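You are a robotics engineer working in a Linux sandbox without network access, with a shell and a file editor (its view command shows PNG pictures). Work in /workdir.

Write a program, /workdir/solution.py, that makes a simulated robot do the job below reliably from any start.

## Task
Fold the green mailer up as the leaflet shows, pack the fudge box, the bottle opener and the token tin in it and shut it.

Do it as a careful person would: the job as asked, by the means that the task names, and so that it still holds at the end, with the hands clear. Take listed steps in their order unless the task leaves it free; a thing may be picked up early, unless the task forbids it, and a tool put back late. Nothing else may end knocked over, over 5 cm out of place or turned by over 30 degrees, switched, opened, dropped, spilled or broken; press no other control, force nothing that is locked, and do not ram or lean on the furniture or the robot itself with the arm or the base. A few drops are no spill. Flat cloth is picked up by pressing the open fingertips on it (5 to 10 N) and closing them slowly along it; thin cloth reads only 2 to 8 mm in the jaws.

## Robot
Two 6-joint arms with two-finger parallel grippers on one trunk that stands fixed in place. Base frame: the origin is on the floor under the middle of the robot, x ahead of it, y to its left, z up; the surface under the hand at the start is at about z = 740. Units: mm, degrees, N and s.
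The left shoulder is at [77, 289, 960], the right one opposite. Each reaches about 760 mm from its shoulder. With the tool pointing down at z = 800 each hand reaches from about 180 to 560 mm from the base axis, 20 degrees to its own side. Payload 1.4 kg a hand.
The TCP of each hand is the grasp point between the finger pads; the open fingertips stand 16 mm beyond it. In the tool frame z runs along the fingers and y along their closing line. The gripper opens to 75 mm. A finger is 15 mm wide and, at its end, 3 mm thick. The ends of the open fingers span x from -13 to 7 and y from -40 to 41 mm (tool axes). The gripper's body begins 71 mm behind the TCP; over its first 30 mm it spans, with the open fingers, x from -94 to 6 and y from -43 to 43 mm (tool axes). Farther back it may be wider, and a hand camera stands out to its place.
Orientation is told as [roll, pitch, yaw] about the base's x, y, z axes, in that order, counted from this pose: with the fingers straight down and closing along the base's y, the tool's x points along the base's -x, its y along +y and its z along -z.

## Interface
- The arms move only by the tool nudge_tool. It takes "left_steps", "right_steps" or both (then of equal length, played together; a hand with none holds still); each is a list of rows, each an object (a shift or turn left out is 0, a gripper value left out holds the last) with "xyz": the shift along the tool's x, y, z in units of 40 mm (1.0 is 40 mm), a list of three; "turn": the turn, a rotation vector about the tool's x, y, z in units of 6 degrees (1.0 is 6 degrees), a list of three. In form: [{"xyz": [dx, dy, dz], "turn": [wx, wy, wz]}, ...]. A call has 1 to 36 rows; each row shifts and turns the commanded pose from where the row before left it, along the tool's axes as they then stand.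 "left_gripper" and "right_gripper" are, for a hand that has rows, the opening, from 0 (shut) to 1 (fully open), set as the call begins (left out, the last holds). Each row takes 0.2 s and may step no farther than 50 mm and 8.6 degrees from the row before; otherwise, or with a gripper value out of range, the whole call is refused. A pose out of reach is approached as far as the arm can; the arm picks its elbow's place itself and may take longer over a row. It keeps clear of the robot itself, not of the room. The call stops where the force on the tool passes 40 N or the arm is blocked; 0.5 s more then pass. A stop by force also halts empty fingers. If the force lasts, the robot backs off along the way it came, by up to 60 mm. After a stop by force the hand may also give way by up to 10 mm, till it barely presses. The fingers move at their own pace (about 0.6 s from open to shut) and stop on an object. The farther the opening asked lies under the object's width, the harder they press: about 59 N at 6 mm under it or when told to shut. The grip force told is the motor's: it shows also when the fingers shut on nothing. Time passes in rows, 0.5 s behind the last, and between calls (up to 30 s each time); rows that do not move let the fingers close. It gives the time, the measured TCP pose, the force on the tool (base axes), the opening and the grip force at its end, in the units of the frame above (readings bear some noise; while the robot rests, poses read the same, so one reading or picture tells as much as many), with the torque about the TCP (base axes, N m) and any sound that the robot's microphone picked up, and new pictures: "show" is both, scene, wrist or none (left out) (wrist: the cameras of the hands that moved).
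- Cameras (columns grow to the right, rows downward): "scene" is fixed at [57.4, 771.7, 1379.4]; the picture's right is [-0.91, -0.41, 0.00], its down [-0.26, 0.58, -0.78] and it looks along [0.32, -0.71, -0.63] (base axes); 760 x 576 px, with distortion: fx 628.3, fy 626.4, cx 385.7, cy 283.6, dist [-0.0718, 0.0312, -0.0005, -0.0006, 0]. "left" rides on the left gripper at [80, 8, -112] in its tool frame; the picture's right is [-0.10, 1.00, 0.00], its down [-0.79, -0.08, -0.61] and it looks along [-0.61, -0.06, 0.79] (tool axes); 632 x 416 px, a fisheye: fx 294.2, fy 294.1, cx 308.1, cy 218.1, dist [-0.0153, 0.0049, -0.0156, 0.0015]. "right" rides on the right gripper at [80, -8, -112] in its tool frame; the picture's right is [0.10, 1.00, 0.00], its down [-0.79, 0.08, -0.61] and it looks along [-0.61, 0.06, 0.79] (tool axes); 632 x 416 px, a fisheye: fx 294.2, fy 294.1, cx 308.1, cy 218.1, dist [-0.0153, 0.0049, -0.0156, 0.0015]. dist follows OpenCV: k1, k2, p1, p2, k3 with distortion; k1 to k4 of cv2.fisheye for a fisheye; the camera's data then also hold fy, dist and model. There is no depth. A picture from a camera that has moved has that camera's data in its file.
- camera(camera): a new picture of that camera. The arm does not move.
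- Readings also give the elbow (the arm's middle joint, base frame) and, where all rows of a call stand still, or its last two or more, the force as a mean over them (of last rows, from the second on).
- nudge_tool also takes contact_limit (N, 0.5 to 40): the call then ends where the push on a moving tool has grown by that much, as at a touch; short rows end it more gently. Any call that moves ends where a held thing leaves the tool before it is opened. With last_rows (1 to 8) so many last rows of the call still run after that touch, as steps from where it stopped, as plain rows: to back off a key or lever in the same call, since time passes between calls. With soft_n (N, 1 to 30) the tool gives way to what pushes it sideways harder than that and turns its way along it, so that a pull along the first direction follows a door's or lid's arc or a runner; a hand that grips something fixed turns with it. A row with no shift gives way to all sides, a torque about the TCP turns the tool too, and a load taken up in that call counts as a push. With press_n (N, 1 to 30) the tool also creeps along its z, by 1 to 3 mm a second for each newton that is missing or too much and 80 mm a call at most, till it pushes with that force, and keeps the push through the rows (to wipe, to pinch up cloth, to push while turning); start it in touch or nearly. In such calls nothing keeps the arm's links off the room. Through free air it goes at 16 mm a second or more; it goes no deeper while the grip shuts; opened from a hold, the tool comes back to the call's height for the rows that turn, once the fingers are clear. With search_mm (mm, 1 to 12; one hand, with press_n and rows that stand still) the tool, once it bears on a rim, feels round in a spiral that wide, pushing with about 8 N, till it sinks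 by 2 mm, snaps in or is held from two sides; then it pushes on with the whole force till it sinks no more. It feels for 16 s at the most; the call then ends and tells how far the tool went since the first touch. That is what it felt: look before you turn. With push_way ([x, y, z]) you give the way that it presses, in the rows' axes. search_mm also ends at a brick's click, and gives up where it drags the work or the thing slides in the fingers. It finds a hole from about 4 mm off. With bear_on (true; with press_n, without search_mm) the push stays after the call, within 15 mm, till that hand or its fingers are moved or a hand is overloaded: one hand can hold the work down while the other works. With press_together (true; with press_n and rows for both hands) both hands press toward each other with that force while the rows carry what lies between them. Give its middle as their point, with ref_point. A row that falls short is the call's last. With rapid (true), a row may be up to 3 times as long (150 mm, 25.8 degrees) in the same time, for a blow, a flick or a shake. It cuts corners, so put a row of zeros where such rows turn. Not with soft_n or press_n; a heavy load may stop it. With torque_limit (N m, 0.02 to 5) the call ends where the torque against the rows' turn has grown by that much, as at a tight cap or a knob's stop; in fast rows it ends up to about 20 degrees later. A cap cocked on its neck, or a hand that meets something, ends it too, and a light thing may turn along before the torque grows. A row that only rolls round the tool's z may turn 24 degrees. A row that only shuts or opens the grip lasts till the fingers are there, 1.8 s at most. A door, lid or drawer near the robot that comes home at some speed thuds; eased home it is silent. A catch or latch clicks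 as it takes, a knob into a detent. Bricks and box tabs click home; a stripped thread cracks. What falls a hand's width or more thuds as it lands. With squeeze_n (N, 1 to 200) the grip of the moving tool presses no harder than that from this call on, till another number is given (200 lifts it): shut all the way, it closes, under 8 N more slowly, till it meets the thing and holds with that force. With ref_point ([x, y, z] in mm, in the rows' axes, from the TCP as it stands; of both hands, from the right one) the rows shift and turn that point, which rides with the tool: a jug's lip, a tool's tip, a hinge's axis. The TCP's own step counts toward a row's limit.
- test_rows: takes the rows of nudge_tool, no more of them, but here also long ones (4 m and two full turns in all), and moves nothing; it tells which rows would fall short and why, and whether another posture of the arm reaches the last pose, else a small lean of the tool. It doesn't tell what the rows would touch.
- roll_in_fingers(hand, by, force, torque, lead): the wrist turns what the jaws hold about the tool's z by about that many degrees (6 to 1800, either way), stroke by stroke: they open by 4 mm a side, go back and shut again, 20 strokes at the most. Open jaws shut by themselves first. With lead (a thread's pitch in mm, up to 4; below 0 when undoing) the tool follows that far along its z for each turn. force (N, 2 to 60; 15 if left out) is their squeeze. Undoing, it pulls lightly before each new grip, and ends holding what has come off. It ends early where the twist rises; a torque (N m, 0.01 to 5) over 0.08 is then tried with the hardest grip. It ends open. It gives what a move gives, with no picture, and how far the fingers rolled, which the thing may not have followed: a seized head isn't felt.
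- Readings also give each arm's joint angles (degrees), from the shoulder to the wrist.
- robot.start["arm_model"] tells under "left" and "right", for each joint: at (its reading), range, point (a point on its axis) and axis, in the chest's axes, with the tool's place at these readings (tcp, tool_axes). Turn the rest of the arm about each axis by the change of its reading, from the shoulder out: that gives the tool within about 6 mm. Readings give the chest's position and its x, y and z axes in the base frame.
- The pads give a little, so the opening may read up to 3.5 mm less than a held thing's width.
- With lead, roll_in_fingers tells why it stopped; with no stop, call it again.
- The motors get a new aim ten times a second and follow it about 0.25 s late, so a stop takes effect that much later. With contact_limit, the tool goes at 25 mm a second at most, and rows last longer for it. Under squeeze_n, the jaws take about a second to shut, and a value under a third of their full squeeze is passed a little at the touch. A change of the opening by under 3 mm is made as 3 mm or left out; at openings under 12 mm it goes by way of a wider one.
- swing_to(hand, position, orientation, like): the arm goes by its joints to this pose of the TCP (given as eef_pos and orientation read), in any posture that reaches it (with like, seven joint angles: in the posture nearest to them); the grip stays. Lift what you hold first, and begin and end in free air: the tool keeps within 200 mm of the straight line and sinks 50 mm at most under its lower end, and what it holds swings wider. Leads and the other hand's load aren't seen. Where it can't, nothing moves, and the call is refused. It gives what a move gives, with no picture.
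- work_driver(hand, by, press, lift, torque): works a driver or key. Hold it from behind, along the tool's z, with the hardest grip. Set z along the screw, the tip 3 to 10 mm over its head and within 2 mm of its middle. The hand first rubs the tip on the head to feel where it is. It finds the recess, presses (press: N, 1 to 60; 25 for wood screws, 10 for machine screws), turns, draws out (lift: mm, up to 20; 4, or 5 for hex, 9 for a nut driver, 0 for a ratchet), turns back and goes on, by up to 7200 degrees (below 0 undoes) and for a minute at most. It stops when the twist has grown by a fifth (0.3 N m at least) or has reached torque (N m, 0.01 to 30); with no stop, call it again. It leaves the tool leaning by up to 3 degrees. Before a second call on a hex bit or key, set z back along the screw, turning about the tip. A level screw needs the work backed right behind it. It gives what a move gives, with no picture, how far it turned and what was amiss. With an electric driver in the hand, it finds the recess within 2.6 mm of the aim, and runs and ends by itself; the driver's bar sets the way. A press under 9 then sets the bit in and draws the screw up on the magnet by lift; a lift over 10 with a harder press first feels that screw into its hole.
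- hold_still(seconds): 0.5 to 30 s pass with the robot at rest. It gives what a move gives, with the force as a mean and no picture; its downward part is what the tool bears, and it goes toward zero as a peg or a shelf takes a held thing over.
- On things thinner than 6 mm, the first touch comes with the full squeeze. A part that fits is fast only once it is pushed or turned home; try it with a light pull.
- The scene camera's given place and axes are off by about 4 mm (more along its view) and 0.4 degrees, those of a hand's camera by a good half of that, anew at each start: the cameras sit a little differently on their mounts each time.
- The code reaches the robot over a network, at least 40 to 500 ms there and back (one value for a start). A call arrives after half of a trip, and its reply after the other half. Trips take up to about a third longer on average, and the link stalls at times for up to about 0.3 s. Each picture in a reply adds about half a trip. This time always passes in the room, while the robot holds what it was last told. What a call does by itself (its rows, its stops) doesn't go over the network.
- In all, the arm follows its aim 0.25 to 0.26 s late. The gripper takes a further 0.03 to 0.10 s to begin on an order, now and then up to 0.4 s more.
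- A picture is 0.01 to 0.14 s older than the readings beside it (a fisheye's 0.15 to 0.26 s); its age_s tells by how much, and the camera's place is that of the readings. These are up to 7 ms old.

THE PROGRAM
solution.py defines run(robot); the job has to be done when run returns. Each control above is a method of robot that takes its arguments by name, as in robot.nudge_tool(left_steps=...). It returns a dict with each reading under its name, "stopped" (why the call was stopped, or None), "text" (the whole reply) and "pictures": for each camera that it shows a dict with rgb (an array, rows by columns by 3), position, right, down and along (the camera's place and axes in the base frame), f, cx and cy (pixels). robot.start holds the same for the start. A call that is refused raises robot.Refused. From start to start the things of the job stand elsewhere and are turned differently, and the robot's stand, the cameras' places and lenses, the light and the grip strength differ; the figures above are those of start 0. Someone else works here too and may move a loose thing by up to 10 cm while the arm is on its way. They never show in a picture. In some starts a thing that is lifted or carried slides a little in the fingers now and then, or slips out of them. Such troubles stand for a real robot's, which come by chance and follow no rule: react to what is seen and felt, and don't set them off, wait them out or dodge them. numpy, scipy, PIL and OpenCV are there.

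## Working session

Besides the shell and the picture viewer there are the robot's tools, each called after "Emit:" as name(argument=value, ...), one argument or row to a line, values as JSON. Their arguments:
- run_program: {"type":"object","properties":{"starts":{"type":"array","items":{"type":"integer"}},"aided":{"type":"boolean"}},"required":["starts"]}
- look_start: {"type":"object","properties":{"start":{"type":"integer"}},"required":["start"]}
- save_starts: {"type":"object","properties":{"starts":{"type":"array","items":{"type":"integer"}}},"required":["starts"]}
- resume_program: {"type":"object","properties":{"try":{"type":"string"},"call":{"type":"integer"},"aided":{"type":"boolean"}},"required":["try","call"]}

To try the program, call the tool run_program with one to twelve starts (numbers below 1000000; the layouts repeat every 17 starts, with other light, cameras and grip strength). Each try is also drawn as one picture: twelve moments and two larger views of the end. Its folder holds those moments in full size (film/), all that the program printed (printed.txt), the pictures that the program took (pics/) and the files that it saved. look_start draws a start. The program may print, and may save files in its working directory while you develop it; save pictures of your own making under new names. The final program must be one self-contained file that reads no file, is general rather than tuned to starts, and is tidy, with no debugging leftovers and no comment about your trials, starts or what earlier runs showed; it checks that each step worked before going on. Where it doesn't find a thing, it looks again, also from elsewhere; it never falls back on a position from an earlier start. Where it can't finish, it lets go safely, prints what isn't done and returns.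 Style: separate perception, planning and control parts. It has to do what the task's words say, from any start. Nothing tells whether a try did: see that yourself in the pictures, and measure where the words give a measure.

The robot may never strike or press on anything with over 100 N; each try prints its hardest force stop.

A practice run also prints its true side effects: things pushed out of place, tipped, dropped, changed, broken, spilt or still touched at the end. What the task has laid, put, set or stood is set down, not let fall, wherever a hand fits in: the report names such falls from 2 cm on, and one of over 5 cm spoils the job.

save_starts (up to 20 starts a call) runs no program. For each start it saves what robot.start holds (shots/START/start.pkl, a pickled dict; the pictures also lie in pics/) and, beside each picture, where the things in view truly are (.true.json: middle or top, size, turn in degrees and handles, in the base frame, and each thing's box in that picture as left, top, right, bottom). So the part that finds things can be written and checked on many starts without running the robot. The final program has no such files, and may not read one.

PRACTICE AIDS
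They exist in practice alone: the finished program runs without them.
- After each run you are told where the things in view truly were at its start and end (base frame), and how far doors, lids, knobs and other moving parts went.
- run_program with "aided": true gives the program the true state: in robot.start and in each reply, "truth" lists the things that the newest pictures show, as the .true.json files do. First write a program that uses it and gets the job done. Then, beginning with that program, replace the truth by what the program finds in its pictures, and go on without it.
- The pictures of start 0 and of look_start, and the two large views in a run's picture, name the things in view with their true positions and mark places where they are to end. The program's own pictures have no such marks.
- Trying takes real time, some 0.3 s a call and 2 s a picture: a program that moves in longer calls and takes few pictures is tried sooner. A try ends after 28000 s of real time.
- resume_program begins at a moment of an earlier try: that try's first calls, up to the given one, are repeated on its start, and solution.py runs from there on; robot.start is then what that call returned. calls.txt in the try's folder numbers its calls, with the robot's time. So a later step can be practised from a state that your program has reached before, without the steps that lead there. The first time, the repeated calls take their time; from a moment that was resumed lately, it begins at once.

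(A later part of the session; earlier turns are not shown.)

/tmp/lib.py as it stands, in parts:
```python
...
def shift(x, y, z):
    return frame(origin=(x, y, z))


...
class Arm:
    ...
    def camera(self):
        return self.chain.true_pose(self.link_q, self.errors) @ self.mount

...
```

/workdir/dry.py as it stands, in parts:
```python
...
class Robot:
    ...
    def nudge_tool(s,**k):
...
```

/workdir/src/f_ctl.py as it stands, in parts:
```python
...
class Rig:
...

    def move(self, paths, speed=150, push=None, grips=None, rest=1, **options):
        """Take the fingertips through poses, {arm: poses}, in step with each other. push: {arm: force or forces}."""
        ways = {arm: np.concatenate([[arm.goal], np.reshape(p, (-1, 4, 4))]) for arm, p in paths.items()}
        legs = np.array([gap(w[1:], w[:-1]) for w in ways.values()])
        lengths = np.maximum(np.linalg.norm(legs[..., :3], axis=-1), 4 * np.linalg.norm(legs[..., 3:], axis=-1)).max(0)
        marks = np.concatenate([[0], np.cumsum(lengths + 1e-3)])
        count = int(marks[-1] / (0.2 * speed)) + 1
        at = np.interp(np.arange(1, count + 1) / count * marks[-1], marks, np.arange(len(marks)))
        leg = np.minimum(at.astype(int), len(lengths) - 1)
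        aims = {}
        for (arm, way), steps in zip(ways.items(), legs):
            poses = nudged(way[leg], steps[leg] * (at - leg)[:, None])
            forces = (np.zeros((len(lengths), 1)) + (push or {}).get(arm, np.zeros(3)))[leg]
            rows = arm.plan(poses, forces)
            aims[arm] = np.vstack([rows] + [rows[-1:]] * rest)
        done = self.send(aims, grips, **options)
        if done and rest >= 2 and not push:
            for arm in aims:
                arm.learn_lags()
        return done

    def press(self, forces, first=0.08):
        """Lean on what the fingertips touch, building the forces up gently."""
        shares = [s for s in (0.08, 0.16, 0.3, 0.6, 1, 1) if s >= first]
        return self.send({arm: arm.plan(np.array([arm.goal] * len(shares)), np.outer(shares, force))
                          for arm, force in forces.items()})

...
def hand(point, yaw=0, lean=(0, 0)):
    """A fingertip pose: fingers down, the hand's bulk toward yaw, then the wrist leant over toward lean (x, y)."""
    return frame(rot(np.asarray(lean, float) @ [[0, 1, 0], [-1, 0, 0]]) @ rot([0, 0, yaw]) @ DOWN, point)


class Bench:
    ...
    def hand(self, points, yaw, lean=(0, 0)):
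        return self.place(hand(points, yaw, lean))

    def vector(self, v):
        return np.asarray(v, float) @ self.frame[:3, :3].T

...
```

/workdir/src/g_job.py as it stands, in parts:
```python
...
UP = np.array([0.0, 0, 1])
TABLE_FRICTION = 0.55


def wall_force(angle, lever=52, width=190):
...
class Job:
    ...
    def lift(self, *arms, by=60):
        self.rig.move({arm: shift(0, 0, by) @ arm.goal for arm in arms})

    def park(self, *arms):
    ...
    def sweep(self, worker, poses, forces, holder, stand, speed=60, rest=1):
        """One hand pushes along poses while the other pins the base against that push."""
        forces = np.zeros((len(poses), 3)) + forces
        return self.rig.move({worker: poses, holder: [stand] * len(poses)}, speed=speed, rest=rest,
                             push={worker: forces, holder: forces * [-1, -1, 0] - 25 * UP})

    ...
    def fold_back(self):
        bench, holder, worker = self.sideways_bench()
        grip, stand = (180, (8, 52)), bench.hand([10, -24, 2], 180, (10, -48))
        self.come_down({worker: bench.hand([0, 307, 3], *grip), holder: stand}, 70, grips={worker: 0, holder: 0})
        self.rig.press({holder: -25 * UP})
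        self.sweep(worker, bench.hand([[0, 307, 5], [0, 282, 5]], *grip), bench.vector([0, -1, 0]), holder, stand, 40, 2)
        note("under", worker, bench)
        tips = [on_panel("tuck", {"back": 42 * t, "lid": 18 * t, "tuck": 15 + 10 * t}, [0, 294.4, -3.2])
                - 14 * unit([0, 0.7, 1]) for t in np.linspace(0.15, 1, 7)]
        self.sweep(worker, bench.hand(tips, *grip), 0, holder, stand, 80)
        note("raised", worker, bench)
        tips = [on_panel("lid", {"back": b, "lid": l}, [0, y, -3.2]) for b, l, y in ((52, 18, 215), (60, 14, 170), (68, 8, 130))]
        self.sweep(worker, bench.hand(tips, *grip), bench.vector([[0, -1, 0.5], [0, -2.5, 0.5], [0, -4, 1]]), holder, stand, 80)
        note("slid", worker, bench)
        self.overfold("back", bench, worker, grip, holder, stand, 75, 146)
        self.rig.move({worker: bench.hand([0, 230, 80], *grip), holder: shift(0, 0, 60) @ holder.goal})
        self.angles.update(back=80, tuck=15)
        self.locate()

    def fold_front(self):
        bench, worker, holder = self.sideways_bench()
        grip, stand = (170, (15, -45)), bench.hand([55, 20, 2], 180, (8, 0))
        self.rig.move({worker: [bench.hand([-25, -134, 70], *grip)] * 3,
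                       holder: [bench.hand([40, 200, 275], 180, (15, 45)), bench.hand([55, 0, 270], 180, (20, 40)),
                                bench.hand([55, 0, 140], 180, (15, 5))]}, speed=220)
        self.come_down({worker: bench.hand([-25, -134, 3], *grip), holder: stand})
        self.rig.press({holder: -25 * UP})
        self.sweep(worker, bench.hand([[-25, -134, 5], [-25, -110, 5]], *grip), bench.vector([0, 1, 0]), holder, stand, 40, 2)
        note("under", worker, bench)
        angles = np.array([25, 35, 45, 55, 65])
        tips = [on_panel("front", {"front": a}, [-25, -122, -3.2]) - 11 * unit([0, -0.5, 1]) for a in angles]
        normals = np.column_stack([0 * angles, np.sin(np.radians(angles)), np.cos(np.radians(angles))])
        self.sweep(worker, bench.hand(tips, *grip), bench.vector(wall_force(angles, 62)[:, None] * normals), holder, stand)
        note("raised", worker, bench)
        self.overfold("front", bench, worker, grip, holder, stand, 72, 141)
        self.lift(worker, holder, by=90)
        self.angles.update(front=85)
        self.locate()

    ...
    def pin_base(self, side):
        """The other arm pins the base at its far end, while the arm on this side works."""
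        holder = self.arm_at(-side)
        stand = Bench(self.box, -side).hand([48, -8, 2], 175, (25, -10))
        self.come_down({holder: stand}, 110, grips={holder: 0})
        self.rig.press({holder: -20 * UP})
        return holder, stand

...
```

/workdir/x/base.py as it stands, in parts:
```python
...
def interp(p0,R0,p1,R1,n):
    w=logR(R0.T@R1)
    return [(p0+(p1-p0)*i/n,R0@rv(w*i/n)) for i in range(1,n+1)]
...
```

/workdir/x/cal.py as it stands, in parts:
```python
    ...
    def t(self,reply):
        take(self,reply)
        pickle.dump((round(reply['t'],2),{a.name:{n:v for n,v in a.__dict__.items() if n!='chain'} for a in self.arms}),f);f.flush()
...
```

```bash
cd /workdir; cat src/b_kin.py src/c_cam.py src/e_see.py; ls runs; ls runs/024_start16 runs/024_start16/film; ./lg 24 | cut -c1-220
```

```text
# ======================================================================
# Arm kinematics, and the model of how the true hand differs from its reading
# ======================================================================

JOINTS = [0, 1, 3, 4, 5, 6]
STIFFNESS = np.radians([80, 80, 80, 40, 10, 10])           # N m per degree
FRICTION_LAG = np.array([0.3, 1.25, 0.9, 0.7, 0.7, 0.55])  # degrees
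BACKLASH = 0.14
# joint zeros (6), base shift and turn (6), tool shift and turn (6), sag of joints 2 to 5 (4)
ERROR_SPREAD = np.array([1, 1, 1, 4, 1, 1, 15, 15, 8, 1, 1.5, 1, 2, 2, 2, .3, .3, .3, .05, .08, .3, .5])
ERROR_MEAN = np.concatenate([np.zeros(18), [0.03, 0.03, 0.5, 0.8]])


class Chain:
    """Forward and inverse kinematics of one arm; all methods take batches."""

    def __init__(self, model, chest):
        self.at = np.array(model["at"])[JOINTS]
        self.limits = np.array(model["range"])[JOINTS]
        self.points = np.array(model["point"])[JOINTS] + chest
        self.axes = unit(np.array(model["axis"])[JOINTS])
        axes = Rotation.from_matrix(np.array(model["tool_axes"]).T).as_matrix()
        self.tool = frame(axes, np.array(model["tcp"]) + chest)

    def links(self, q):
        """The tool's pose, and a point and the axis of each joint."""
        turns = rot((q - self.at)[..., None] * self.axes)
        moves = frame(turns, self.points - (turns @ self.points[..., None])[..., 0])
        pose, points, axes = frame(origin=np.zeros(q.shape[:-1] + (3,))), [], []
        for i in range(6):
            points.append(pose[..., :3, :3] @ self.points[i] + pose[..., :3, 3])
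            axes.append(pose[..., :3, :3] @ self.axes[i])
            pose = pose @ moves[..., i, :, :]
        return pose @ self.tool, np.stack(points, -2), np.stack(axes, -2)

    def read_pose(self, q):
        return self.links(q)[0]

    def jacobian(self, q, tool_point=(0, 0, 0)):
        """Shift (mm) and turn (degrees) per degree of each joint."""
        pose, points, axes = self.links(q)
        at = pose[..., :3, :3] @ np.asarray(tool_point, float) + pose[..., :3, 3]
        return np.swapaxes(np.concatenate([np.radians(np.cross(axes, at[..., None, :] - points)), axes], -1), -1, -2)

    def weight_torque(self, q):
        pose, points, axes = self.links(q)
        hand = pose[..., :3, :3] @ np.array([-43.0, 0, -110]) + pose[..., :3, 3]
        masses = [(points[..., 1:3, :].mean(-2), 1.3, 1), (points[..., 2:4, :].mean(-2), 1.0, 2),
                  (points[..., 4, :], 0.4, 3), (hand, 1.0, 5)]
        return sum((np.cross(c[..., None, :] - points, [0, 0, -9.81e-3 * kg]) * axes).sum(-1) * (np.arange(6) <= last)
                   for c, kg, last in masses)

    def true_pose(self, q, errors):
        sag = self.weight_torque(q) * np.concatenate([[0], errors[18:22], [0]])
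        base = shift(*errors[6:9]) @ turn_about(self.points[0], errors[9:12])
        return base @ self.read_pose(q + errors[:6] + sag) @ frame(rot(errors[15:18]), errors[12:15])

    def solve(self, poses, q, errors=None):
        """Joint angles for the poses (true ones, given errors), and by how many mm each is missed."""
        q = np.broadcast_to(q, poses.shape[:-2] + (6,)).copy()
        scale = np.array([1, 1, 1, 3, 3, 3.0])
        for _ in range(40):
            miss = gap(poses, self.read_pose(q) if errors is None else self.true_pose(q, errors)) * scale
            if np.abs(miss).max() < 0.03:
                break
            j = self.jacobian(q) * scale[:, None]
            jt = np.swapaxes(j, -1, -2)
            step = np.linalg.solve(jt @ j + 0.01 * np.eye(6), jt @ miss[..., None])[..., 0]
            step /= np.maximum(1, np.abs(step).max(-1, keepdims=True) / 25)
            q = np.clip(q + step, self.limits[:, 0] + 2, self.limits[:, 1] - 2)
        return q, np.linalg.norm(miss, axis=-1)


# ======================================================================
# Perception: cameras
# ======================================================================

class View:
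    """A picture with its lens; pose is the camera's frame (right, down, along)."""

    def __init__(self, picture):
        self.rgb = np.asarray(picture["rgb"], np.float32)
        self.focal = np.array([picture["f"], picture.get("fy", picture["f"])])
        self.centre = np.array([picture["cx"], picture["cy"]])
        self.dist = np.array(picture.get("dist", np.zeros(5)), float)
        self.fisheye = picture.get("model") == "fisheye"
        axes = Rotation.from_matrix(np.array([picture[k] for k in ("right", "down", "along")]).T).as_matrix()
        self.pose = frame(axes, picture["position"])

    def pixels(self, local):
        """Pixels of points given in the camera's frame, and which of them are in the picture."""
        x, y, z = np.moveaxis(local, -1, 0)
        k = self.dist
        if self.fisheye:
            r = np.hypot(x, y) + 1e-9
            a = np.arctan2(r, z)
            s = a * (1 + a**2 * (k[0] + a**2 * (k[1] + a**2 * (k[2] + a**2 * k[3])))) / r
            u, v, seen = x * s, y * s, a < 1.08
        else:
            x, y = x / np.maximum(z, 1), y / np.maximum(z, 1)
            r2 = np.minimum(x * x + y * y, 4)
            s = 1 + r2 * (k[0] + r2 * (k[1] + r2 * k[4]))
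            u = x * s + 2 * k[2] * x * y + k[3] * (r2 + 2 * x * x)
            v = y * s + k[2] * (r2 + 2 * y * y) + 2 * k[3] * x * y
            seen = (z > 1) & (r2 < 1.6)
        uv = np.stack([u, v], -1) * self.focal + self.centre
        size = np.array(self.rgb.shape[1::-1])
        return uv, seen & np.all((uv > 2) & (uv < size - 3), -1)

    def project(self, points, pose=None):
        pose = self.pose if pose is None else pose
        return self.pixels((np.asarray(points, float) - pose[:3, 3]) @ pose[:3, :3])

    def sample(self, uv, image=None):
        uv = uv.astype(np.float32)
        return cv2.remap(self.rgb if image is None else image, uv[..., 0], uv[..., 1], cv2.INTER_LINEAR)


FINGER_CORNERS = np.array([[6.5, -39, 15], [6.5, 39, 15]])


def finger_tips(view, mount):
    """Pixels of the two open fingertips, near where the camera's nominal mount puts them; None if unclear."""
    found = []
    for side in (-1, 1):
        tip, inside = view.project([FINGER_CORNERS[(side + 1) // 2], [-6, side * 39, -14]], mount)[0]
        corner = np.round(tip).astype(int) - 30
        patch = cv2.GaussianBlur(view.rgb[corner[1]:corner[1] + 90, corner[0]:corner[0] + 60], (0, 0), 0.6)
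        u, v = np.round(inside).astype(int) - corner
        finger = np.median(patch[v - 3:v + 4, u - 3:u + 4].reshape(-1, 3), 0)
        around = patch[12:18, 18:42].reshape(-1, 3)
        contrast = np.median(around, 0) - finger
        share = (patch - finger) @ contrast / (contrast @ contrast + 1e-6)
        if np.linalg.norm(contrast) < 20 or share[12:18, 18:42].std() > 0.15:
            return None
        labels = ndimage.label(ndimage.binary_opening(share < 0.5, np.ones((2, 2))))[0]
        rows, cols = np.nonzero((labels == labels[v, u]) & (labels > 0))
        if not len(rows):
            return None
        near = rows < rows.min() + 4
        seen = corner + [cols[near].mean(), rows[near].mean() - 2]
        if np.linalg.norm(seen - tip) > 14:
            return None
        found.append(seen)
    return np.array(found)


# ======================================================================
# Perception: the flat blank
# ======================================================================

def rim_edges(view, camera, reach):
    """Where green gives way to the table near each rim point; camera is in the blank's frame."""
    uv, seen = view.project(RIM, camera)
    tangent = unit(view.project(RIM + np.cross(RIM_NORMALS, [0, 0, 1]), camera)[0] - uv)
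    normal = tangent[:, ::-1] * [1, -1]
    normal *= np.sign(((view.project(RIM + RIM_NORMALS, camera)[0] - uv) * normal).sum(1))[:, None]
    steps = np.arange(-reach - 4, reach + 4.1, 0.5)
    colour = view.sample(uv[:, None] + steps[:, None] * normal[:, None], cv2.GaussianBlur(view.rgb, (0, 0), 0.7))
    green, red = colour[..., 1] - colour[..., 0], colour[..., 0]
    drop = green[:, 6:-10] - green[:, 10:-6]
    i, k = np.arange(len(RIM)), np.clip(drop.argmax(1), 1, drop.shape[1] - 2)
    a, b, c = drop[i, k - 1], drop[i, k], drop[i, k + 1]
    offset = steps[k + 8] + 0.5 * np.clip(0.5 * (a - c) / (a - 2 * b + c - 1e-6), -1, 1)
    seen &= (green[i, k + 2] > 5) & (green[i, k + 15] < -18) & (red[i, k + 15] > 1.3 * red[i, k + 2])
    return uv + offset[:, None] * normal, normal, seen


def fit_camera_to_blank(view, camera, reaches=(35, 25, 12, 6, 3, 3)):
    """The camera's pose in the flat blank's frame, from a guess of it; None if too little of the rim fits."""
    step = np.zeros(6)
    for reach in reaches:
        edges, normal, seen = rim_edges(view, nudged(camera, step), reach)
        if seen.sum() < 30:
            return None

        def misfit(s):
            across = ((view.project(RIM[seen], nudged(camera, s))[0] - edges[seen]) * normal[seen]).sum(1)
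            return np.concatenate([across, s[:3] / 40, s[3:] / 10])

        fit = optimize.least_squares(misfit, step, loss="cauchy", f_scale=reach / 5, x_scale=[1, 1, 1, .3, .3, .3])
        step = fit.x
    return nudged(camera, step) if (np.abs(fit.fun[:-6]) < 0.7).sum() >= 100 else None
002_start1
003_start16
004_start16
005_start16
006_start16
007_start16
008_start16
009_start16
010_start16
011_start16
012_start16
013_start16
014_start16
015_start16
016_start16
017_start16
018_start16
019_start16
020_start16
021_start16
022_start16
023_start16
024_start16
runs/024_start16:
calls.txt
film
film.png
fold_back.pkl
fold_front.pkl
log.txt
loosen_ends.pkl
pics
printed.txt
solution.py
turn_square.pkl

runs/024_start16/film:
00_78s.png
01_92s.png
02_107s.png
03_122s.png
04_138s.png
05_155s.png
06_177s.png
07_193s.png
08_214s.png
09_243s.png
10_262s.png
11_275s.png
== loosen_ends 146.2 | 
157.8 landed [29.4 -87.6 5.7] lag [0.6 -1.4 -4.3] load [-1.7 1.2 -9.6] w 74.9 | M=[418 -1 741 -5 0]
159.1 gathered [29.1 -88 5.8] lag [0.9 -1.1 -4.4] load [-1.5 1.1 -9.2] w 68.6 | 
167.3 shut [28.8 -88.6 4.8] lag [1.2 0.6 -3.4] load [-1.3 0.8 -20.4] w 67.3 | 
169.1 tilted [30.6 -83.5 20] lag [-0.6 -1.1 -2.7] load [-0.6 2.5 -13.7] w 63.7 | front=30.1
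171.4 again [28.3 -94.1 6.2] lag [1.7 2.2 -3.6] load [0.7 -1.7 -14.8] w 74.2 | front=8.9
173.8 shut [28.4 -88.5 6.3] lag [1.6 0.5 -3.7] load [-0.5 -0.8 -17.2] w 62 | 
176.1 tilted [30.8 -79.5 24.1] lag [-0.8 -1.4 -0.9] load [0.1 2.3 -13.4] w 60.1 | front=48.2
179.3 pinched [28.6 -107.7 81.9] lag [1.4 1.8 1.3] load [0.6 -0.4 0.4] w 74.9 | front=19.5
182.6 located | 
192 landed [1.1 261.8 2.6] lag [-1.1 1.1 -1.2] load [-3 -0 -9.2] w 74.6 | 
193.3 gathered [0.3 261.7 2.9] lag [-0.3 1.2 -1.5] load [-2.5 0 -8.9] w 66.3 | M=[419 2 742 -6 0]
201.7 shut [0.3 262 -0.3] lag [-0.3 -0.3 1.8] load [1.4 0.4 -16.9] w 63.4 | 
203.5 tilted [-1 255 14.9] lag [1 3.5 1.9] load [3.7 -2.2 -9.9] w 60.1 | tuck flap=30.5
205.8 again [0.7 268.7 1.1] lag [-0.7 -1.9 1.5] load [1.6 1.4 -16] w 74.6 | tuck flap=9.3
208.3 shut [0.3 262.1 0.7] lag [-0.3 -0.3 1.9] load [1.8 1.7 -16.1] w 60.7 | 
210.6 tilted [-1.7 250.4 19.9] lag [1.7 4.4 2.7] load [2.7 -2.2 -11.9] w 58.4 | tuck flap=50.4
214 pinched [-0.1 279.6 82] lag [0 0.2 0.6] load [0.8 0.4 -0.8] w 74.9 | tuck flap=21.1
214 located | 
== fold_back 214 | 
226 under [2.7 279.5 3.5] lag [-2.7 2.5 1.5] load [-1 -0.9 -0.6] w 0 | 
230.1 raised [-1.4 171 185.5] lag [1.4 -6.4 2.9] load [-0.1 -2 0.6] w 0 | back=43.7 lid=13.4 tuck flap=31.2
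232.9 slid [0.3 84.8 74.5] lag [-0.3 4.1 -8.1] load [-2.4 -5 -1] w 0 | M=[420 4 741 -6 0] back=66.1 lid=29.8 tuck flap=22.7
235.9 over [7.3 13.7 39.6] lag [-7.3 4.7 -5.5] load [-2.1 -7.4 -9.6] w 0 | L back ear=-9.3 R back ear=-9.3 back=139.7 lid=-5.1 tuck flap=38.5
242.7 held [7.1 13 38.6] lag [-7.1 5.4 -4.5] load [-1.6 -6.5 -9.3] w 0 | L back ear=-13.7 R back ear=-13.7 back=141.5 lid=-7.7
245 let go [0.9 96.2 57.4] lag [-0.9 -1.2 2.6] load [1.1 0.7 0.6] w 0 | back=127.9 lid=13.8 tuck flap=29.6 L back ear=_ R back ear=_
247.4 located | M=[408 -3 790 -8 13] back=80.6 lid=7.5 tuck flap=_
== fold_front 247.4 | 
260.1 under [-26.9 -104.7 12.9] lag [1.9 -5.3 -7.9] load [-1 1.6 -2.2] w 0 | L front ear=-1.3 M=[415 -123 746 -5 4] R outer=2.3 back=83.2 front=13
262.2 raised [-21.3 -68.7 60.5] lag [-3.7 -16 -13.8] load [0.2 -0.5 0.5] w 0 | tuck flap=22.7 L front ear=_
STOP None ['right hand out of reach approached as far as the arm can: row 4 (row 4: the arm would meet the other arm; short by 13 mm and 1 degrees)'] | 
263.8 over [-13.3 -32.5 62] lag [0 0 0] load [1.7 -2.9 1.1] w 0 | M=[413 -93 744 -4 3] back=88.3 lid=10 R outer=_
270.6 held [-14.2 -31.7 62.3] lag [0.9 -0.8 -0.3] load [2.1 -3.4 1.4] w 0 | 
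STOP stopped in row 5 (left hand): the arm was blocked (forearm on something outside); the commanded pose is now the measured one [] | 
272.2 let go [-22.8 -44.1 51.6] lag [0 0 0] load [-1.5 2.4 -1.5] w 0 | M=[414 -95 741 -6 0] back=89.8
274 located | back=82.6 lid=7.9
== turn_square 274 | 
TROUBLE the left hand cannot reach [ 363. -153.  842.] | 
```

```bash
cd /workdir; ls runs/024_start16/pics | head -30; cat runs/024_start16/calls.txt | tail -50 | cut -c1-150
```

```text
114_scene.json
114_scene.png
134_scene.json
134_scene.png
147_scene.json
147_scene.png
159_scene.json
159_scene.png
80 167.3 s nudge_tool
81 169.1 s nudge_tool
82 171.4 s nudge_tool
83 172.4 s nudge_tool
84 173.8 s nudge_tool
85 176.1 s nudge_tool
86 177.3 s nudge_tool
87 179.3 s nudge_tool
88 182.6 s nudge_tool
89 182.9 s camera
90 185.1 s nudge_tool
91 186.4 s nudge_tool
92 187.7 s nudge_tool
93 188.9 s nudge_tool
94 190.4 s nudge_tool
95 192.0 s nudge_tool
96 193.3 s nudge_tool
97 194.4 s nudge_tool
98 195.8 s nudge_tool
99 201.7 s nudge_tool
100 203.5 s nudge_tool
101 205.8 s nudge_tool
102 206.8 s nudge_tool
103 208.3 s nudge_tool
104 210.6 s nudge_tool
105 211.9 s nudge_tool
106 214.0 s nudge_tool
107 214.3 s camera
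108 220.1 s nudge_tool
109 221.5 s nudge_tool
110 224.0 s nudge_tool
111 226.0 s nudge_tool
112 230.1 s nudge_tool
113 232.9 s nudge_tool
114 235.9 s nudge_tool
115 242.7 s hold_still
116 245.0 s nudge_tool
117 247.4 s nudge_tool
118 247.7 s camera
119 252.4 s nudge_tool
120 254.6 s nudge_tool
121 256.0 s nudge_tool
122 258.1 s nudge_tool
123 260.1 s nudge_tool
124 262.2 s nudge_tool
125 263.8 s nudge_tool
126 270.6 s hold_still
127 272.2 s nudge_tool
128 274.0 s nudge_tool
129 274.4 s camera
```

View /workdir/runs/024_start16/film/09_243s.png

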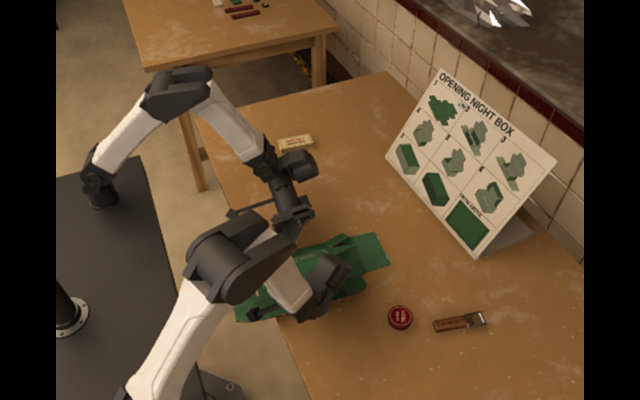

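```bash
cd /workdir; python3 mont.py 2 1 runs/024_start16/pics/147_scene.png runs/024_start16/pics/159_scene.png; cat mont.py
```

```text
import sys,cv2,numpy as np
def mont(files,cols,scale=1,out='/workdir/pics/a.png',labels=None):
    ims=[]
    for i,f in enumerate(files):
        im=cv2.imread(f) if isinstance(f,str) else f.copy()
        im=cv2.resize(im,None,fx=scale,fy=scale,interpolation=cv2.INTER_CUBIC if scale>1 else cv2.INTER_AREA)
        t=labels[i] if labels else (f.split('/')[-1][:-4] if isinstance(f,str) else '')
        cv2.putText(im,t,(4,16),0,.55,(0,255,255),1);ims.append(im)
    h=max(i.shape[0] for i in ims);w=max(i.shape[1] for i in ims)
    ims=[np.pad(i,((0,h-i.shape[0]),(0,w-i.shape[1]),(0,0))) for i in ims]
    while len(ims)%cols: ims.append(ims[0]*0)
    cv2.imwrite(out,np.vstack([np.hstack(ims[i:i+cols]) for i in range(0,len(ims),cols)]))
if __name__=='__main__': mont(sys.argv[3:],int(sys.argv[1]),float(sys.argv[2]))
```

View /workdir/pics/a.png

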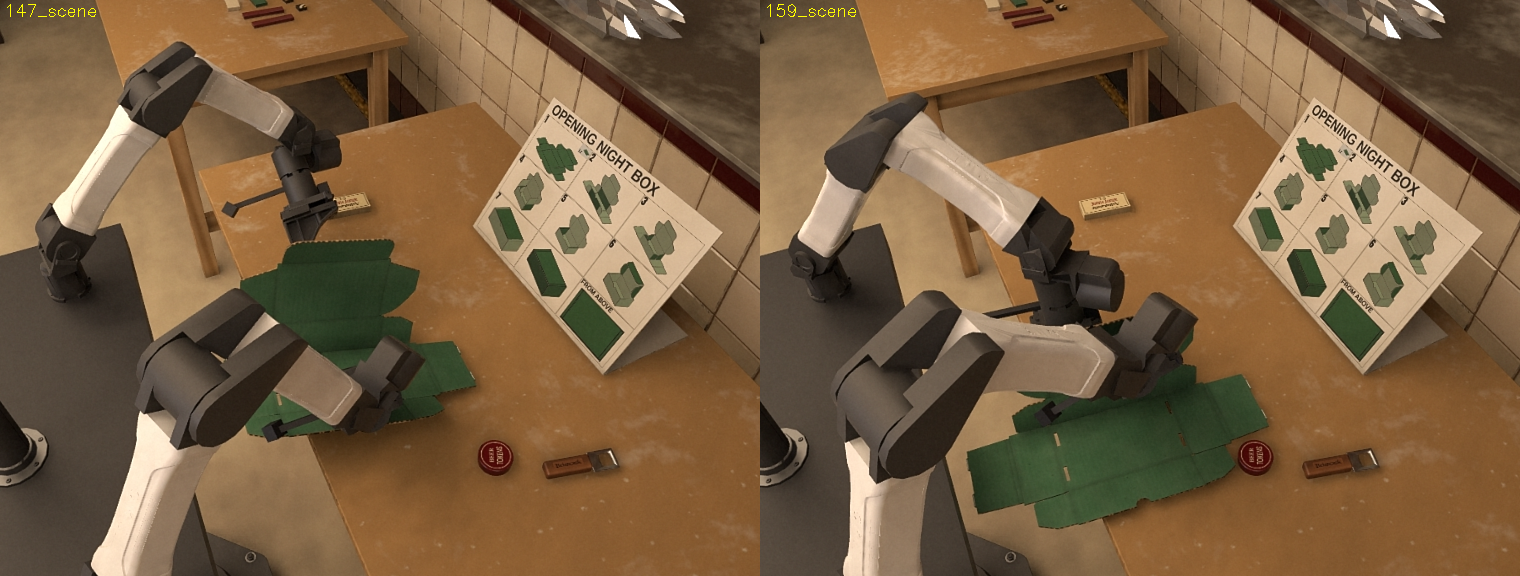

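```bash
cd /workdir; cat > solution.py <<'E'
import pickle
def run(robot):
    for c in ('right','left'):
        r=robot.camera(camera=c)
    print(r['text'][:1500])
    r=robot.nudge_tool(right_steps=[{}]*3,right_gripper=0.25,show='both')
    print(r['text'][:1500])
    print([ (t['name'],t['centre'],t.get('tilt')) for t in r['truth'] if t['name']=='green mailer'])
E
```

```text
(no output)
```

Emit:
resume_program(
  try="024_start16",
  call=118,
  aided=true,
)

```text
start 16: the program ran to its end; ended at 251 s after 3 calls; force stops 0; side effects: none; picture: runs/025_start16/film.png
truly, at the start (base frame, mm): green mailer middle [448.0, 8.0, 741.0], turned -94.0 degrees; fudge box middle [599.0, 433.0, 748.0], turned 173.0 degrees; green mailer inside top [452.0, 7.0, 743.0], turned -94.0 degrees; bottle opener middle [699.0, -274.0, 748.0], turned -14.0 degrees; token tin middle [587.0, -212.0, 748.0], turned 62.0 degrees; green mailer left front ear middle [367.0, 134.0, 741.0], turned to -0.0 degrees (shut 90.0, open 0.0); green mailer front wall middle [358.0, 13.0, 741.0], turned to -0.0 degrees (shut 90.0, open 0.0); green mailer left outer wall middle [456.0, 137.0, 741.0], turned to -0.0 degrees (shut 90.0, open 0.0); green mailer left wall top middle [459.0, 172.0, 741.0], turned to 0.0 degrees (shut 90.0, open 0.0); green mailer right front ear middle [351.0, -108.0, 741.0], turned to -0.0 degrees (shut 90.0, open 0.0); green mailer left inner wall middle [461.0, 206.0, 741.0], turned to 0.0 degrees (shut 90.0, open 0.0); green mailer left back ear middle [545.0, 123.0, 741.0], turned to 0.0 degrees (shut 90.0, open 0.0); green mailer right outer wall middle [440.0, -122.0, 741.0], turned to -0.0 degrees (shut 90.0, open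 0.0); green mailer back wall middle [538.0, 2.0, 741.0], turned to -0.0 degrees (shut 90.0, open 0.0); green mailer right wall top middle [437.0, -157.0, 741.0], turned to 0.0 degrees (shut 90.0, open 0.0); green mailer right inner wall middle [435.0, -191.0, 741.0], turned to 0.0 degrees (shut 90.0, open 0.0)
truly, at the end (base frame, mm): green mailer middle [417.0, -16.0, 741.0], turned -10.0 degrees; fudge box middle [599.0, 433.0, 748.0], turned 173.0 degrees; green mailer inside top [417.0, -12.0, 743.0], turned -10.0 degrees; bottle opener middle [699.0, -274.0, 748.0], turned -14.0 degrees; token tin middle [587.0, -212.0, 748.0], turned 62.0 degrees; green mailer front wall middle [401.0, -103.0, 752.0], turned to 19.1 degrees (shut 90.0, open 0.0); green mailer back wall middle [428.0, 50.0, 772.0], turned to 76.8 degrees (shut 90.0, open 0.0); green mailer lid middle [431.0, 64.0, 860.0], turned to 6.1 degrees (shut 90.0, open 0.0); green mailer left outer wall middle [289.0, 7.0, 741.0], turned to -1.4 degrees (shut 90.0, open 0.0); green mailer left front ear middle [282.0, -81.0, 751.0], turned to -0.1 degrees (shut 90.0, open 0.0); green mailer left back ear middle [309.0, 71.0, 771.0], turned to -0.7 degrees (shut 90.0, open 0.0); green mailer left lid wing middle [322.0, 83.0, 861.0], turned to 0.7 degrees (shut 90.0, open 0.0); green mailer right outer wall middle [545.0, -38.0, 742.0], turned to 0.0 degrees (shut 90.0, open 0.0); green mailer right front ear middle [521.0, -123.0, 752.0], turned to 0.9 degrees (shut 90.0, open 0.0); green mailer right back ear middle [548.0, 29.0, 771.0], turned to -0.7 degrees (shut 90.0, open 0.0); green mailer left wall top middle [254.0, 13.0, 740.0], turned to 0.0 degrees (shut 90.0, open 0.0)
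truly, parts that move: green mailer left front ear turns from 90 (shut) to 0 (open) degrees: -0 at the start, -0.1 to -0 on the way, -0.1 at the end; green mailer front wall turns from 90 (shut) to 0 (open) degrees: -0 at the start, -0 to 48.2 on the way, 19.1 at the end; green mailer left outer wall turns from 90 (shut) to 0 (open) degrees: -0 at the start, -1.4 to -0 on the way, -1.4 at the end; green mailer left wall top turns from 90 (shut) to 0 (open) degrees: 0 at the start, 0 to 0.4 on the way, 0 at the end; green mailer right front ear turns from 90 (shut) to 0 (open) degrees: -0 at the start, -0 to 0.9 on the way, 0.9 at the end; green mailer left inner wall turns from 90 (shut) to 0 (open) degrees: 0 at the start, 0 to 0 on the way, 0 at the end; green mailer left back ear turns from 90 (shut) to 0 (open) degrees: 0 at the start, -13.7 to 0.2 on the way, -0.7 at the end; green mailer right outer wall turns from 90 (shut) to 0 (open) degrees: -0 at the start, -0 to 1.1 on the way, 0 at the end
taken
t: 250.4
left_eef_pos: [437.2, 247.2, 825.6]
left_orientation: [-50.6, -11.4, -2.4]
left_wrist_force: [-6.3, -3.2, 0.6]
left_mean force: [-6.17, -2.96, 1.49]
left_ft_torque: [-0.05, -0.04, 0.01]
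left_gripper_width: 0.0
left_grip_force: 39.3
left_joint angles: [-10.4, 44.6, 0.0, 91.8, 48.1, 38.7, -20.4]
left_elbow: [262.1, 336.8, 1147.9]
right_eef_pos: [402.3, -32.4, 804.7]
right_orientation: [46.3, -5.8, -9.4]
right_wrist_force: [-0.4, 1.1, -2.8]
right_mean force: [-0.6, 0.42, -3.31]
right_ft_torque: [-0.07, -0.05, -0.02]
right_gripper_width: 19.1
right_grip_force: 0.2
right_joint angles: [22.1, 35.8, 0.0, 116.2, -4.4, 54.6, 39.7]
right_elbow: [222.1, -234.0, 1174.1]
right joints allow a turn about the tool's z of: [80.0, -160.0]
chest position: [-0.1, -0.0, 959.9]
chest axes: [[1.0, 0.0, 0.0], [0.0, 1.0, 0.0], [0.0, 0.0, 1.0]]
[('green mailer', [417.0, -16.0, 741.0], 0)]
```

```bash
cd /workdir; ls runs/025_start16/pics; python3 mont.py 2 1 $(ls runs/025_start16/pics/*_right.png runs/025_start16/pics/*_left.png)
```

```text
150_scene.json
150_scene.png
151_right.json
151_right.png
152_left.json
152_left.png
153_right.json
153_right.png
153_scene.json
153_scene.png
```

View /workdir/pics/a.png

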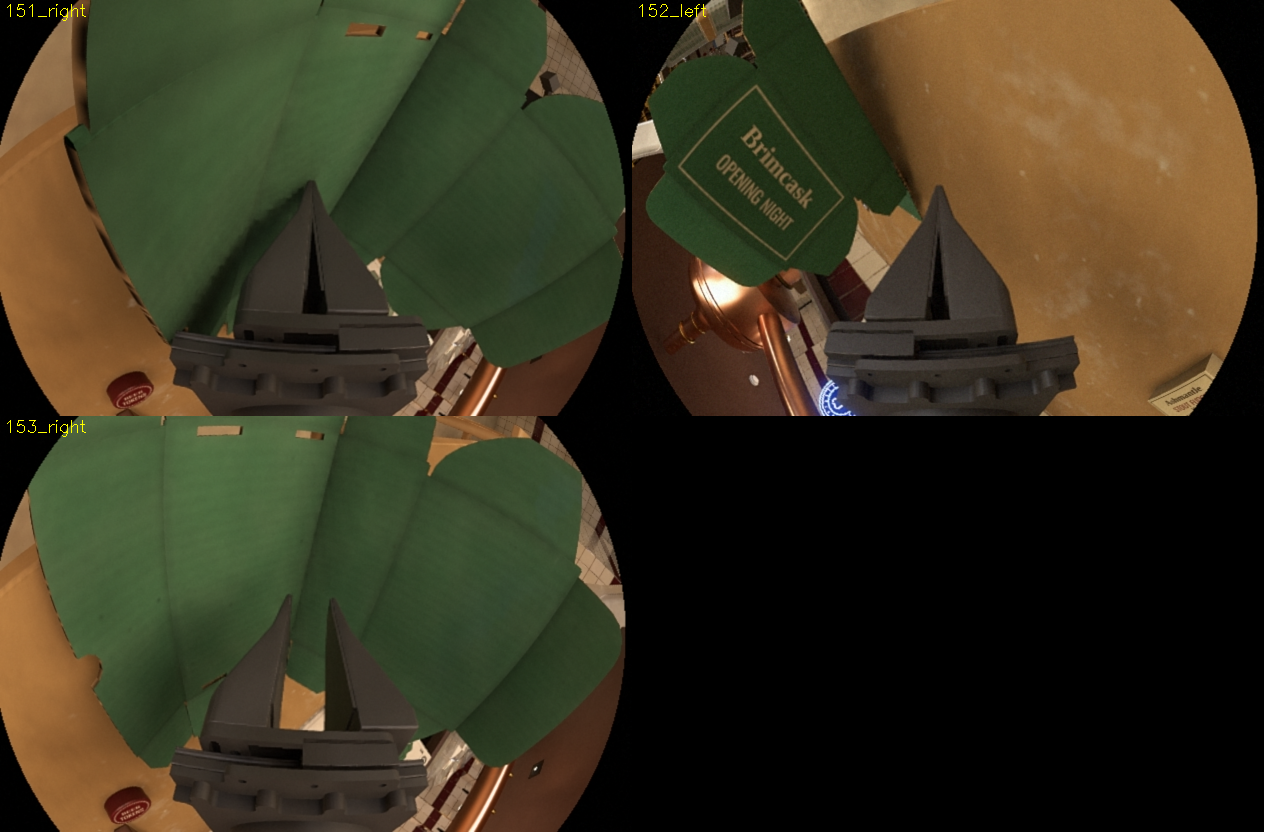

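```bash
cd /workdir
python3 - <<'E'
import re
p='src/f_ctl.py';s=open(p).read()
s=s.replace('def move(self, paths, speed=150, push=None, grips=None, rest=1, **options):','def move(self, paths, speed=150, push=None, grips=None, wait=0, rest=1, **options):')
s=s.replace('''        at = np.interp(np.arange(1, count + 1) / count * marks[-1], marks, np.arange(len(marks)))''','''        at = np.interp(np.arange(1 - wait, count + 1) / count * marks[-1], marks, np.arange(len(marks)))''')
open(p,'w').write(s)
p='src/g_job.py';s=open(p).read()
s=s.replace('''        self.rig.move({arm: shift(0, 0, by) @ arm.goal for arm in arms})
''','''        """Straight up; the fingers part first, so that nothing clings to them."""
        self.rig.move({arm: shift(0, 0, by) @ arm.goal for arm in arms}, grips={arm: max(arm.width, 14) for arm in arms}, wait=3)
''')
s=s.replace('''holder: forces * [-1, -1, 0] - 25 * UP})''','''holder: forces * [-1, -1, 0] - PIN * UP})''')
s=s.replace('TABLE_FRICTION = 0.55\n','TABLE_FRICTION = 0.55\nPIN = 18\n')
s=s.replace('self.rig.press({holder: -25 * UP})','self.rig.press({holder: -PIN * UP})').replace('self.rig.press({holder: -20 * UP})','self.rig.press({holder: -PIN * UP})')
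s=s.replace("bench.hand([10, -24, 2], 180, (10, -48))","bench.hand([25, -32, 2], 180, (12, -52))")
s=s.replace('''        self.rig.move({worker: bench.hand([0, 230, 80], *grip), holder: shift(0, 0, 60) @ holder.goal})
''','''        self.rig.move({worker: bench.hand([0, 230, 80], *grip), holder: shift(*bench.vector([0, -70, 70])) @ holder.goal},
                      grips={holder: 14}, wait=3)
''')
s=s.replace('''        self.rig.move({worker: [bench.hand([-25, -134, 70], *grip)] * 3,
                       holder: [bench.hand([40, 200, 275], 180, (15, 45)), bench.hand([55, 0, 270], 180, (20, 40)),
                                bench.hand([55, 0, 140], 180, (15, 5))]}, speed=220)''','''        self.rig.move({worker: [bench.hand([-25, -134, 70], *grip)] * 3,
                       holder: [bench.hand([40, 200, 275], 180, (15, 45)), bench.hand([55, 0, 270], 180, (20, 40)),
                                bench.hand([55, 0, 140], 180, (15, 5))]}, speed=220, grips={worker: 0, holder: 0})''')
open(p,'w').write(s)
E
./mk 24 fold_back turn_square
```

```text
resume 024_start16 call 106 t 214.0 214.0 fold_back.pkl
dry ok 24 calls 69 s
```

```bash
cd /workdir; sed -i 's/bench.hand(\[25, -32, 2\], 180, (12, -52))/bench.hand([12, -32, 2], 180, (12, -52))/' src/g_job.py; ./mk 24 fold_back turn_square
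```

```text
resume 024_start16 call 106 t 214.0 214.0 fold_back.pkl
dry ok 24 calls 69 s
```

Emit:
resume_program(
  try="024_start16",
  call=106,
  aided=true,
)

```text
start 16: the program ran to its end; ended at 290 s after 29 calls; force stops 0; side effects: none; picture: runs/026_start16/film.png
truly, at the start (base frame, mm): green mailer middle [448.0, 8.0, 741.0], turned -94.0 degrees; fudge box middle [599.0, 433.0, 748.0], turned 173.0 degrees; green mailer inside top [452.0, 7.0, 743.0], turned -94.0 degrees; bottle opener middle [699.0, -274.0, 748.0], turned -14.0 degrees; token tin middle [587.0, -212.0, 748.0], turned 62.0 degrees; green mailer left front ear middle [367.0, 134.0, 741.0], turned to -0.0 degrees (shut 90.0, open 0.0); green mailer front wall middle [358.0, 13.0, 741.0], turned to -0.0 degrees (shut 90.0, open 0.0); green mailer left outer wall middle [456.0, 137.0, 741.0], turned to -0.0 degrees (shut 90.0, open 0.0); green mailer left wall top middle [459.0, 172.0, 741.0], turned to 0.0 degrees (shut 90.0, open 0.0); green mailer right front ear middle [351.0, -108.0, 741.0], turned to -0.0 degrees (shut 90.0, open 0.0); green mailer left inner wall middle [461.0, 206.0, 741.0], turned to 0.0 degrees (shut 90.0, open 0.0); green mailer left back ear middle [545.0, 123.0, 741.0], turned to 0.0 degrees (shut 90.0, open 0.0); green mailer right outer wall middle [440.0, -122.0, 741.0], turned to -0.0 degrees (shut 90.0, open 0.0); green mailer back wall middle [538.0, 2.0, 741.0], turned to -0.0 degrees (shut 90.0, open 0.0); green mailer right wall top middle [437.0, -157.0, 741.0], turned to 0.0 degrees (shut 90.0, open 0.0); green mailer right inner wall middle [435.0, -191.0, 741.0], turned to 0.0 degrees (shut 90.0, open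 0.0)
truly, at the end (base frame, mm): green mailer middle [439.0, 18.0, 742.0], turned -20.0 degrees; fudge box middle [599.0, 433.0, 748.0], turned 173.0 degrees; green mailer inside top [440.0, 21.0, 743.0], turned -20.0 degrees; bottle opener middle [699.0, -274.0, 748.0], turned -14.0 degrees; token tin middle [587.0, -212.0, 748.0], turned 62.0 degrees; green mailer left outer wall middle [316.0, 62.0, 741.0], turned to -0.6 degrees (shut 90.0, open 0.0); green mailer left wall top middle [284.0, 74.0, 741.0], turned to 0.3 degrees (shut 90.0, open 0.0); green mailer left front ear middle [297.0, -17.0, 762.0], turned to -0.0 degrees (shut 90.0, open 0.0); green mailer left back ear middle [348.0, 124.0, 770.0], turned to -0.7 degrees (shut 90.0, open 0.0); green mailer left lid wing middle [364.0, 137.0, 859.0], turned to 0.5 degrees (shut 90.0, open 0.0); green mailer left inner wall middle [251.0, 85.0, 741.0], turned to -0.0 degrees (shut 90.0, open 0.0); green mailer front wall middle [411.0, -59.0, 763.0], turned to 43.3 degrees (shut 90.0, open 0.0); green mailer back wall middle [462.0, 83.0, 771.0], turned to 70.3 degrees (shut 90.0, open 0.0); green mailer lid middle [468.0, 99.0, 858.0], turned to 12.9 degrees (shut 90.0, open 0.0); green mailer tuck flap middle [463.0, 85.0, 931.0], turned to 60.2 degrees (shut 90.0, open 0.0); green mailer right lid wing middle [572.0, 62.0, 859.0], turned to 0.3 degrees (shut 90.0, open 0.0)
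truly, parts that move: green mailer left front ear turns from 90 (shut) to 0 (open) degrees: -0 at the start, -0 to -0 on the way, -0 at the end; green mailer front wall turns from 90 (shut) to 0 (open) degrees: -0 at the start, -0 to 94.7 on the way, 43.3 at the end; green mailer left outer wall turns from 90 (shut) to 0 (open) degrees: -0 at the start, -0.6 to -0 on the way, -0.6 at the end; green mailer left wall top turns from 90 (shut) to 0 (open) degrees: 0 at the start, 0 to 0.4 on the way, 0.3 at the end; green mailer right front ear turns from 90 (shut) to 0 (open) degrees: -0 at the start, -0 to 0.2 on the way, 0.1 at the end; green mailer left inner wall turns from 90 (shut) to 0 (open) degrees: 0 at the start, 0 to 0 on the way, -0 at the end; green mailer left back ear turns from 90 (shut) to 0 (open) degrees: 0 at the start, -13.9 to 0.2 on the way, -0.7 at the end; green mailer right outer wall turns from 90 (shut) to 0 (open) degrees: -0 at the start, -0 to 0.1 on the way, 0.1 at the end
```

```bash
cd /workdir; ./lg
```

```text
== fold_back 214 | 
225.5 under [1.3 279.5 3.3] lag [-1.3 2.5 1.7] load [-1 -0.6 -0.4] w 0 | M=[419 3 741 -6 0] front=19.3 tuck flap=21.1
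229.5 raised [-1.2 171 185.1] lag [1.2 -6.3 3.3] load [0.4 -1.9 0.6] w 0 | back=43.7 lid=13.3 tuck flap=30.9
232.4 slid [-0.5 85 76.2] lag [0.5 3.9 -9.8] load [-2.1 -5.1 -1.2] w 0 | back=65.4 lid=29.3 tuck flap=22.7
235.4 over [6.9 14.9 38.4] lag [-6.9 3.5 -4.3] load [-2.5 -7.5 -8.6] w 0 | L back ear=-9.8 back=139.9 lid=2.8 tuck flap=21.5
242.2 held [6.4 13.9 37.4] lag [-6.4 4.5 -3.3] load [-2.1 -6.8 -8.4] w 0 | L back ear=-13.9 back=141.6 lid=_
244.4 let go [-0.3 96.1 57.1] lag [0.3 -1.1 2.8] load [0.9 0.5 0.5] w 0 | back=83.4 lid=12.3 L back ear=_
247.2 located | front=21.1
== fold_front 247.2 | 
260.3 under [-24.4 -109.3 6.3] lag [-0.6 -0.7 -1.3] load [-1.3 2.2 -1] w 0 | M=[428 6 741 -6 0] back=69.9 lid=13.6 tuck flap=_
262.3 raised [-24.4 -85.4 44.2] lag [-0.6 0.7 2.4] load [-0.3 4 1.9] w 0 | front=59.8
STOP None ['right hand out of reach approached as far as the arm can: row 3 (row 3: the arm would meet the other arm; short by 12 mm and 0 degrees)'] | 
263.8 over [-17.5 -52.5 56.4] lag [0 0 0] load [1.8 -2.6 1.3] w 0 | front=93.8
270.6 held [-18.8 -50.2 58.3] lag [1.3 -2.3 -1.9] load [2.4 -3.6 1.7] w 0 | M=[427 7 741 -4 0]
272.6 let go [-28.8 -79.2 68.6] lag [3.8 -15.8 -8.6] load [3.9 -7.6 0.7] w 0 | front=56.3
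275.6 located | tuck flap=59.9
== turn_square 275.6 | 
282 gripped [75.5 -67.6 3.7] lag [-30.5 4.6 38.3] load [-1.4 5.7 11.1] w 0 | M=[426 9 759 -5 18] back=71.8 front=33.2 tuck flap=_
289.8 located | M=[439 18 742 -20 0] back=70.3 front=43.3 tuck flap=60.2
== end 289.8 | 
```

```bash
cd /workdir; ls runs/026_start16/film; python3 mont.py 2 1 $(ls runs/026_start16/film/*.png | tail -4)
```

```text
00_144s.png
01_152s.png
02_171s.png
03_183s.png
04_193s.png
05_204s.png
06_232s.png
07_247s.png
08_248s.png
09_262s.png
10_290s.png
11_290s.png
```

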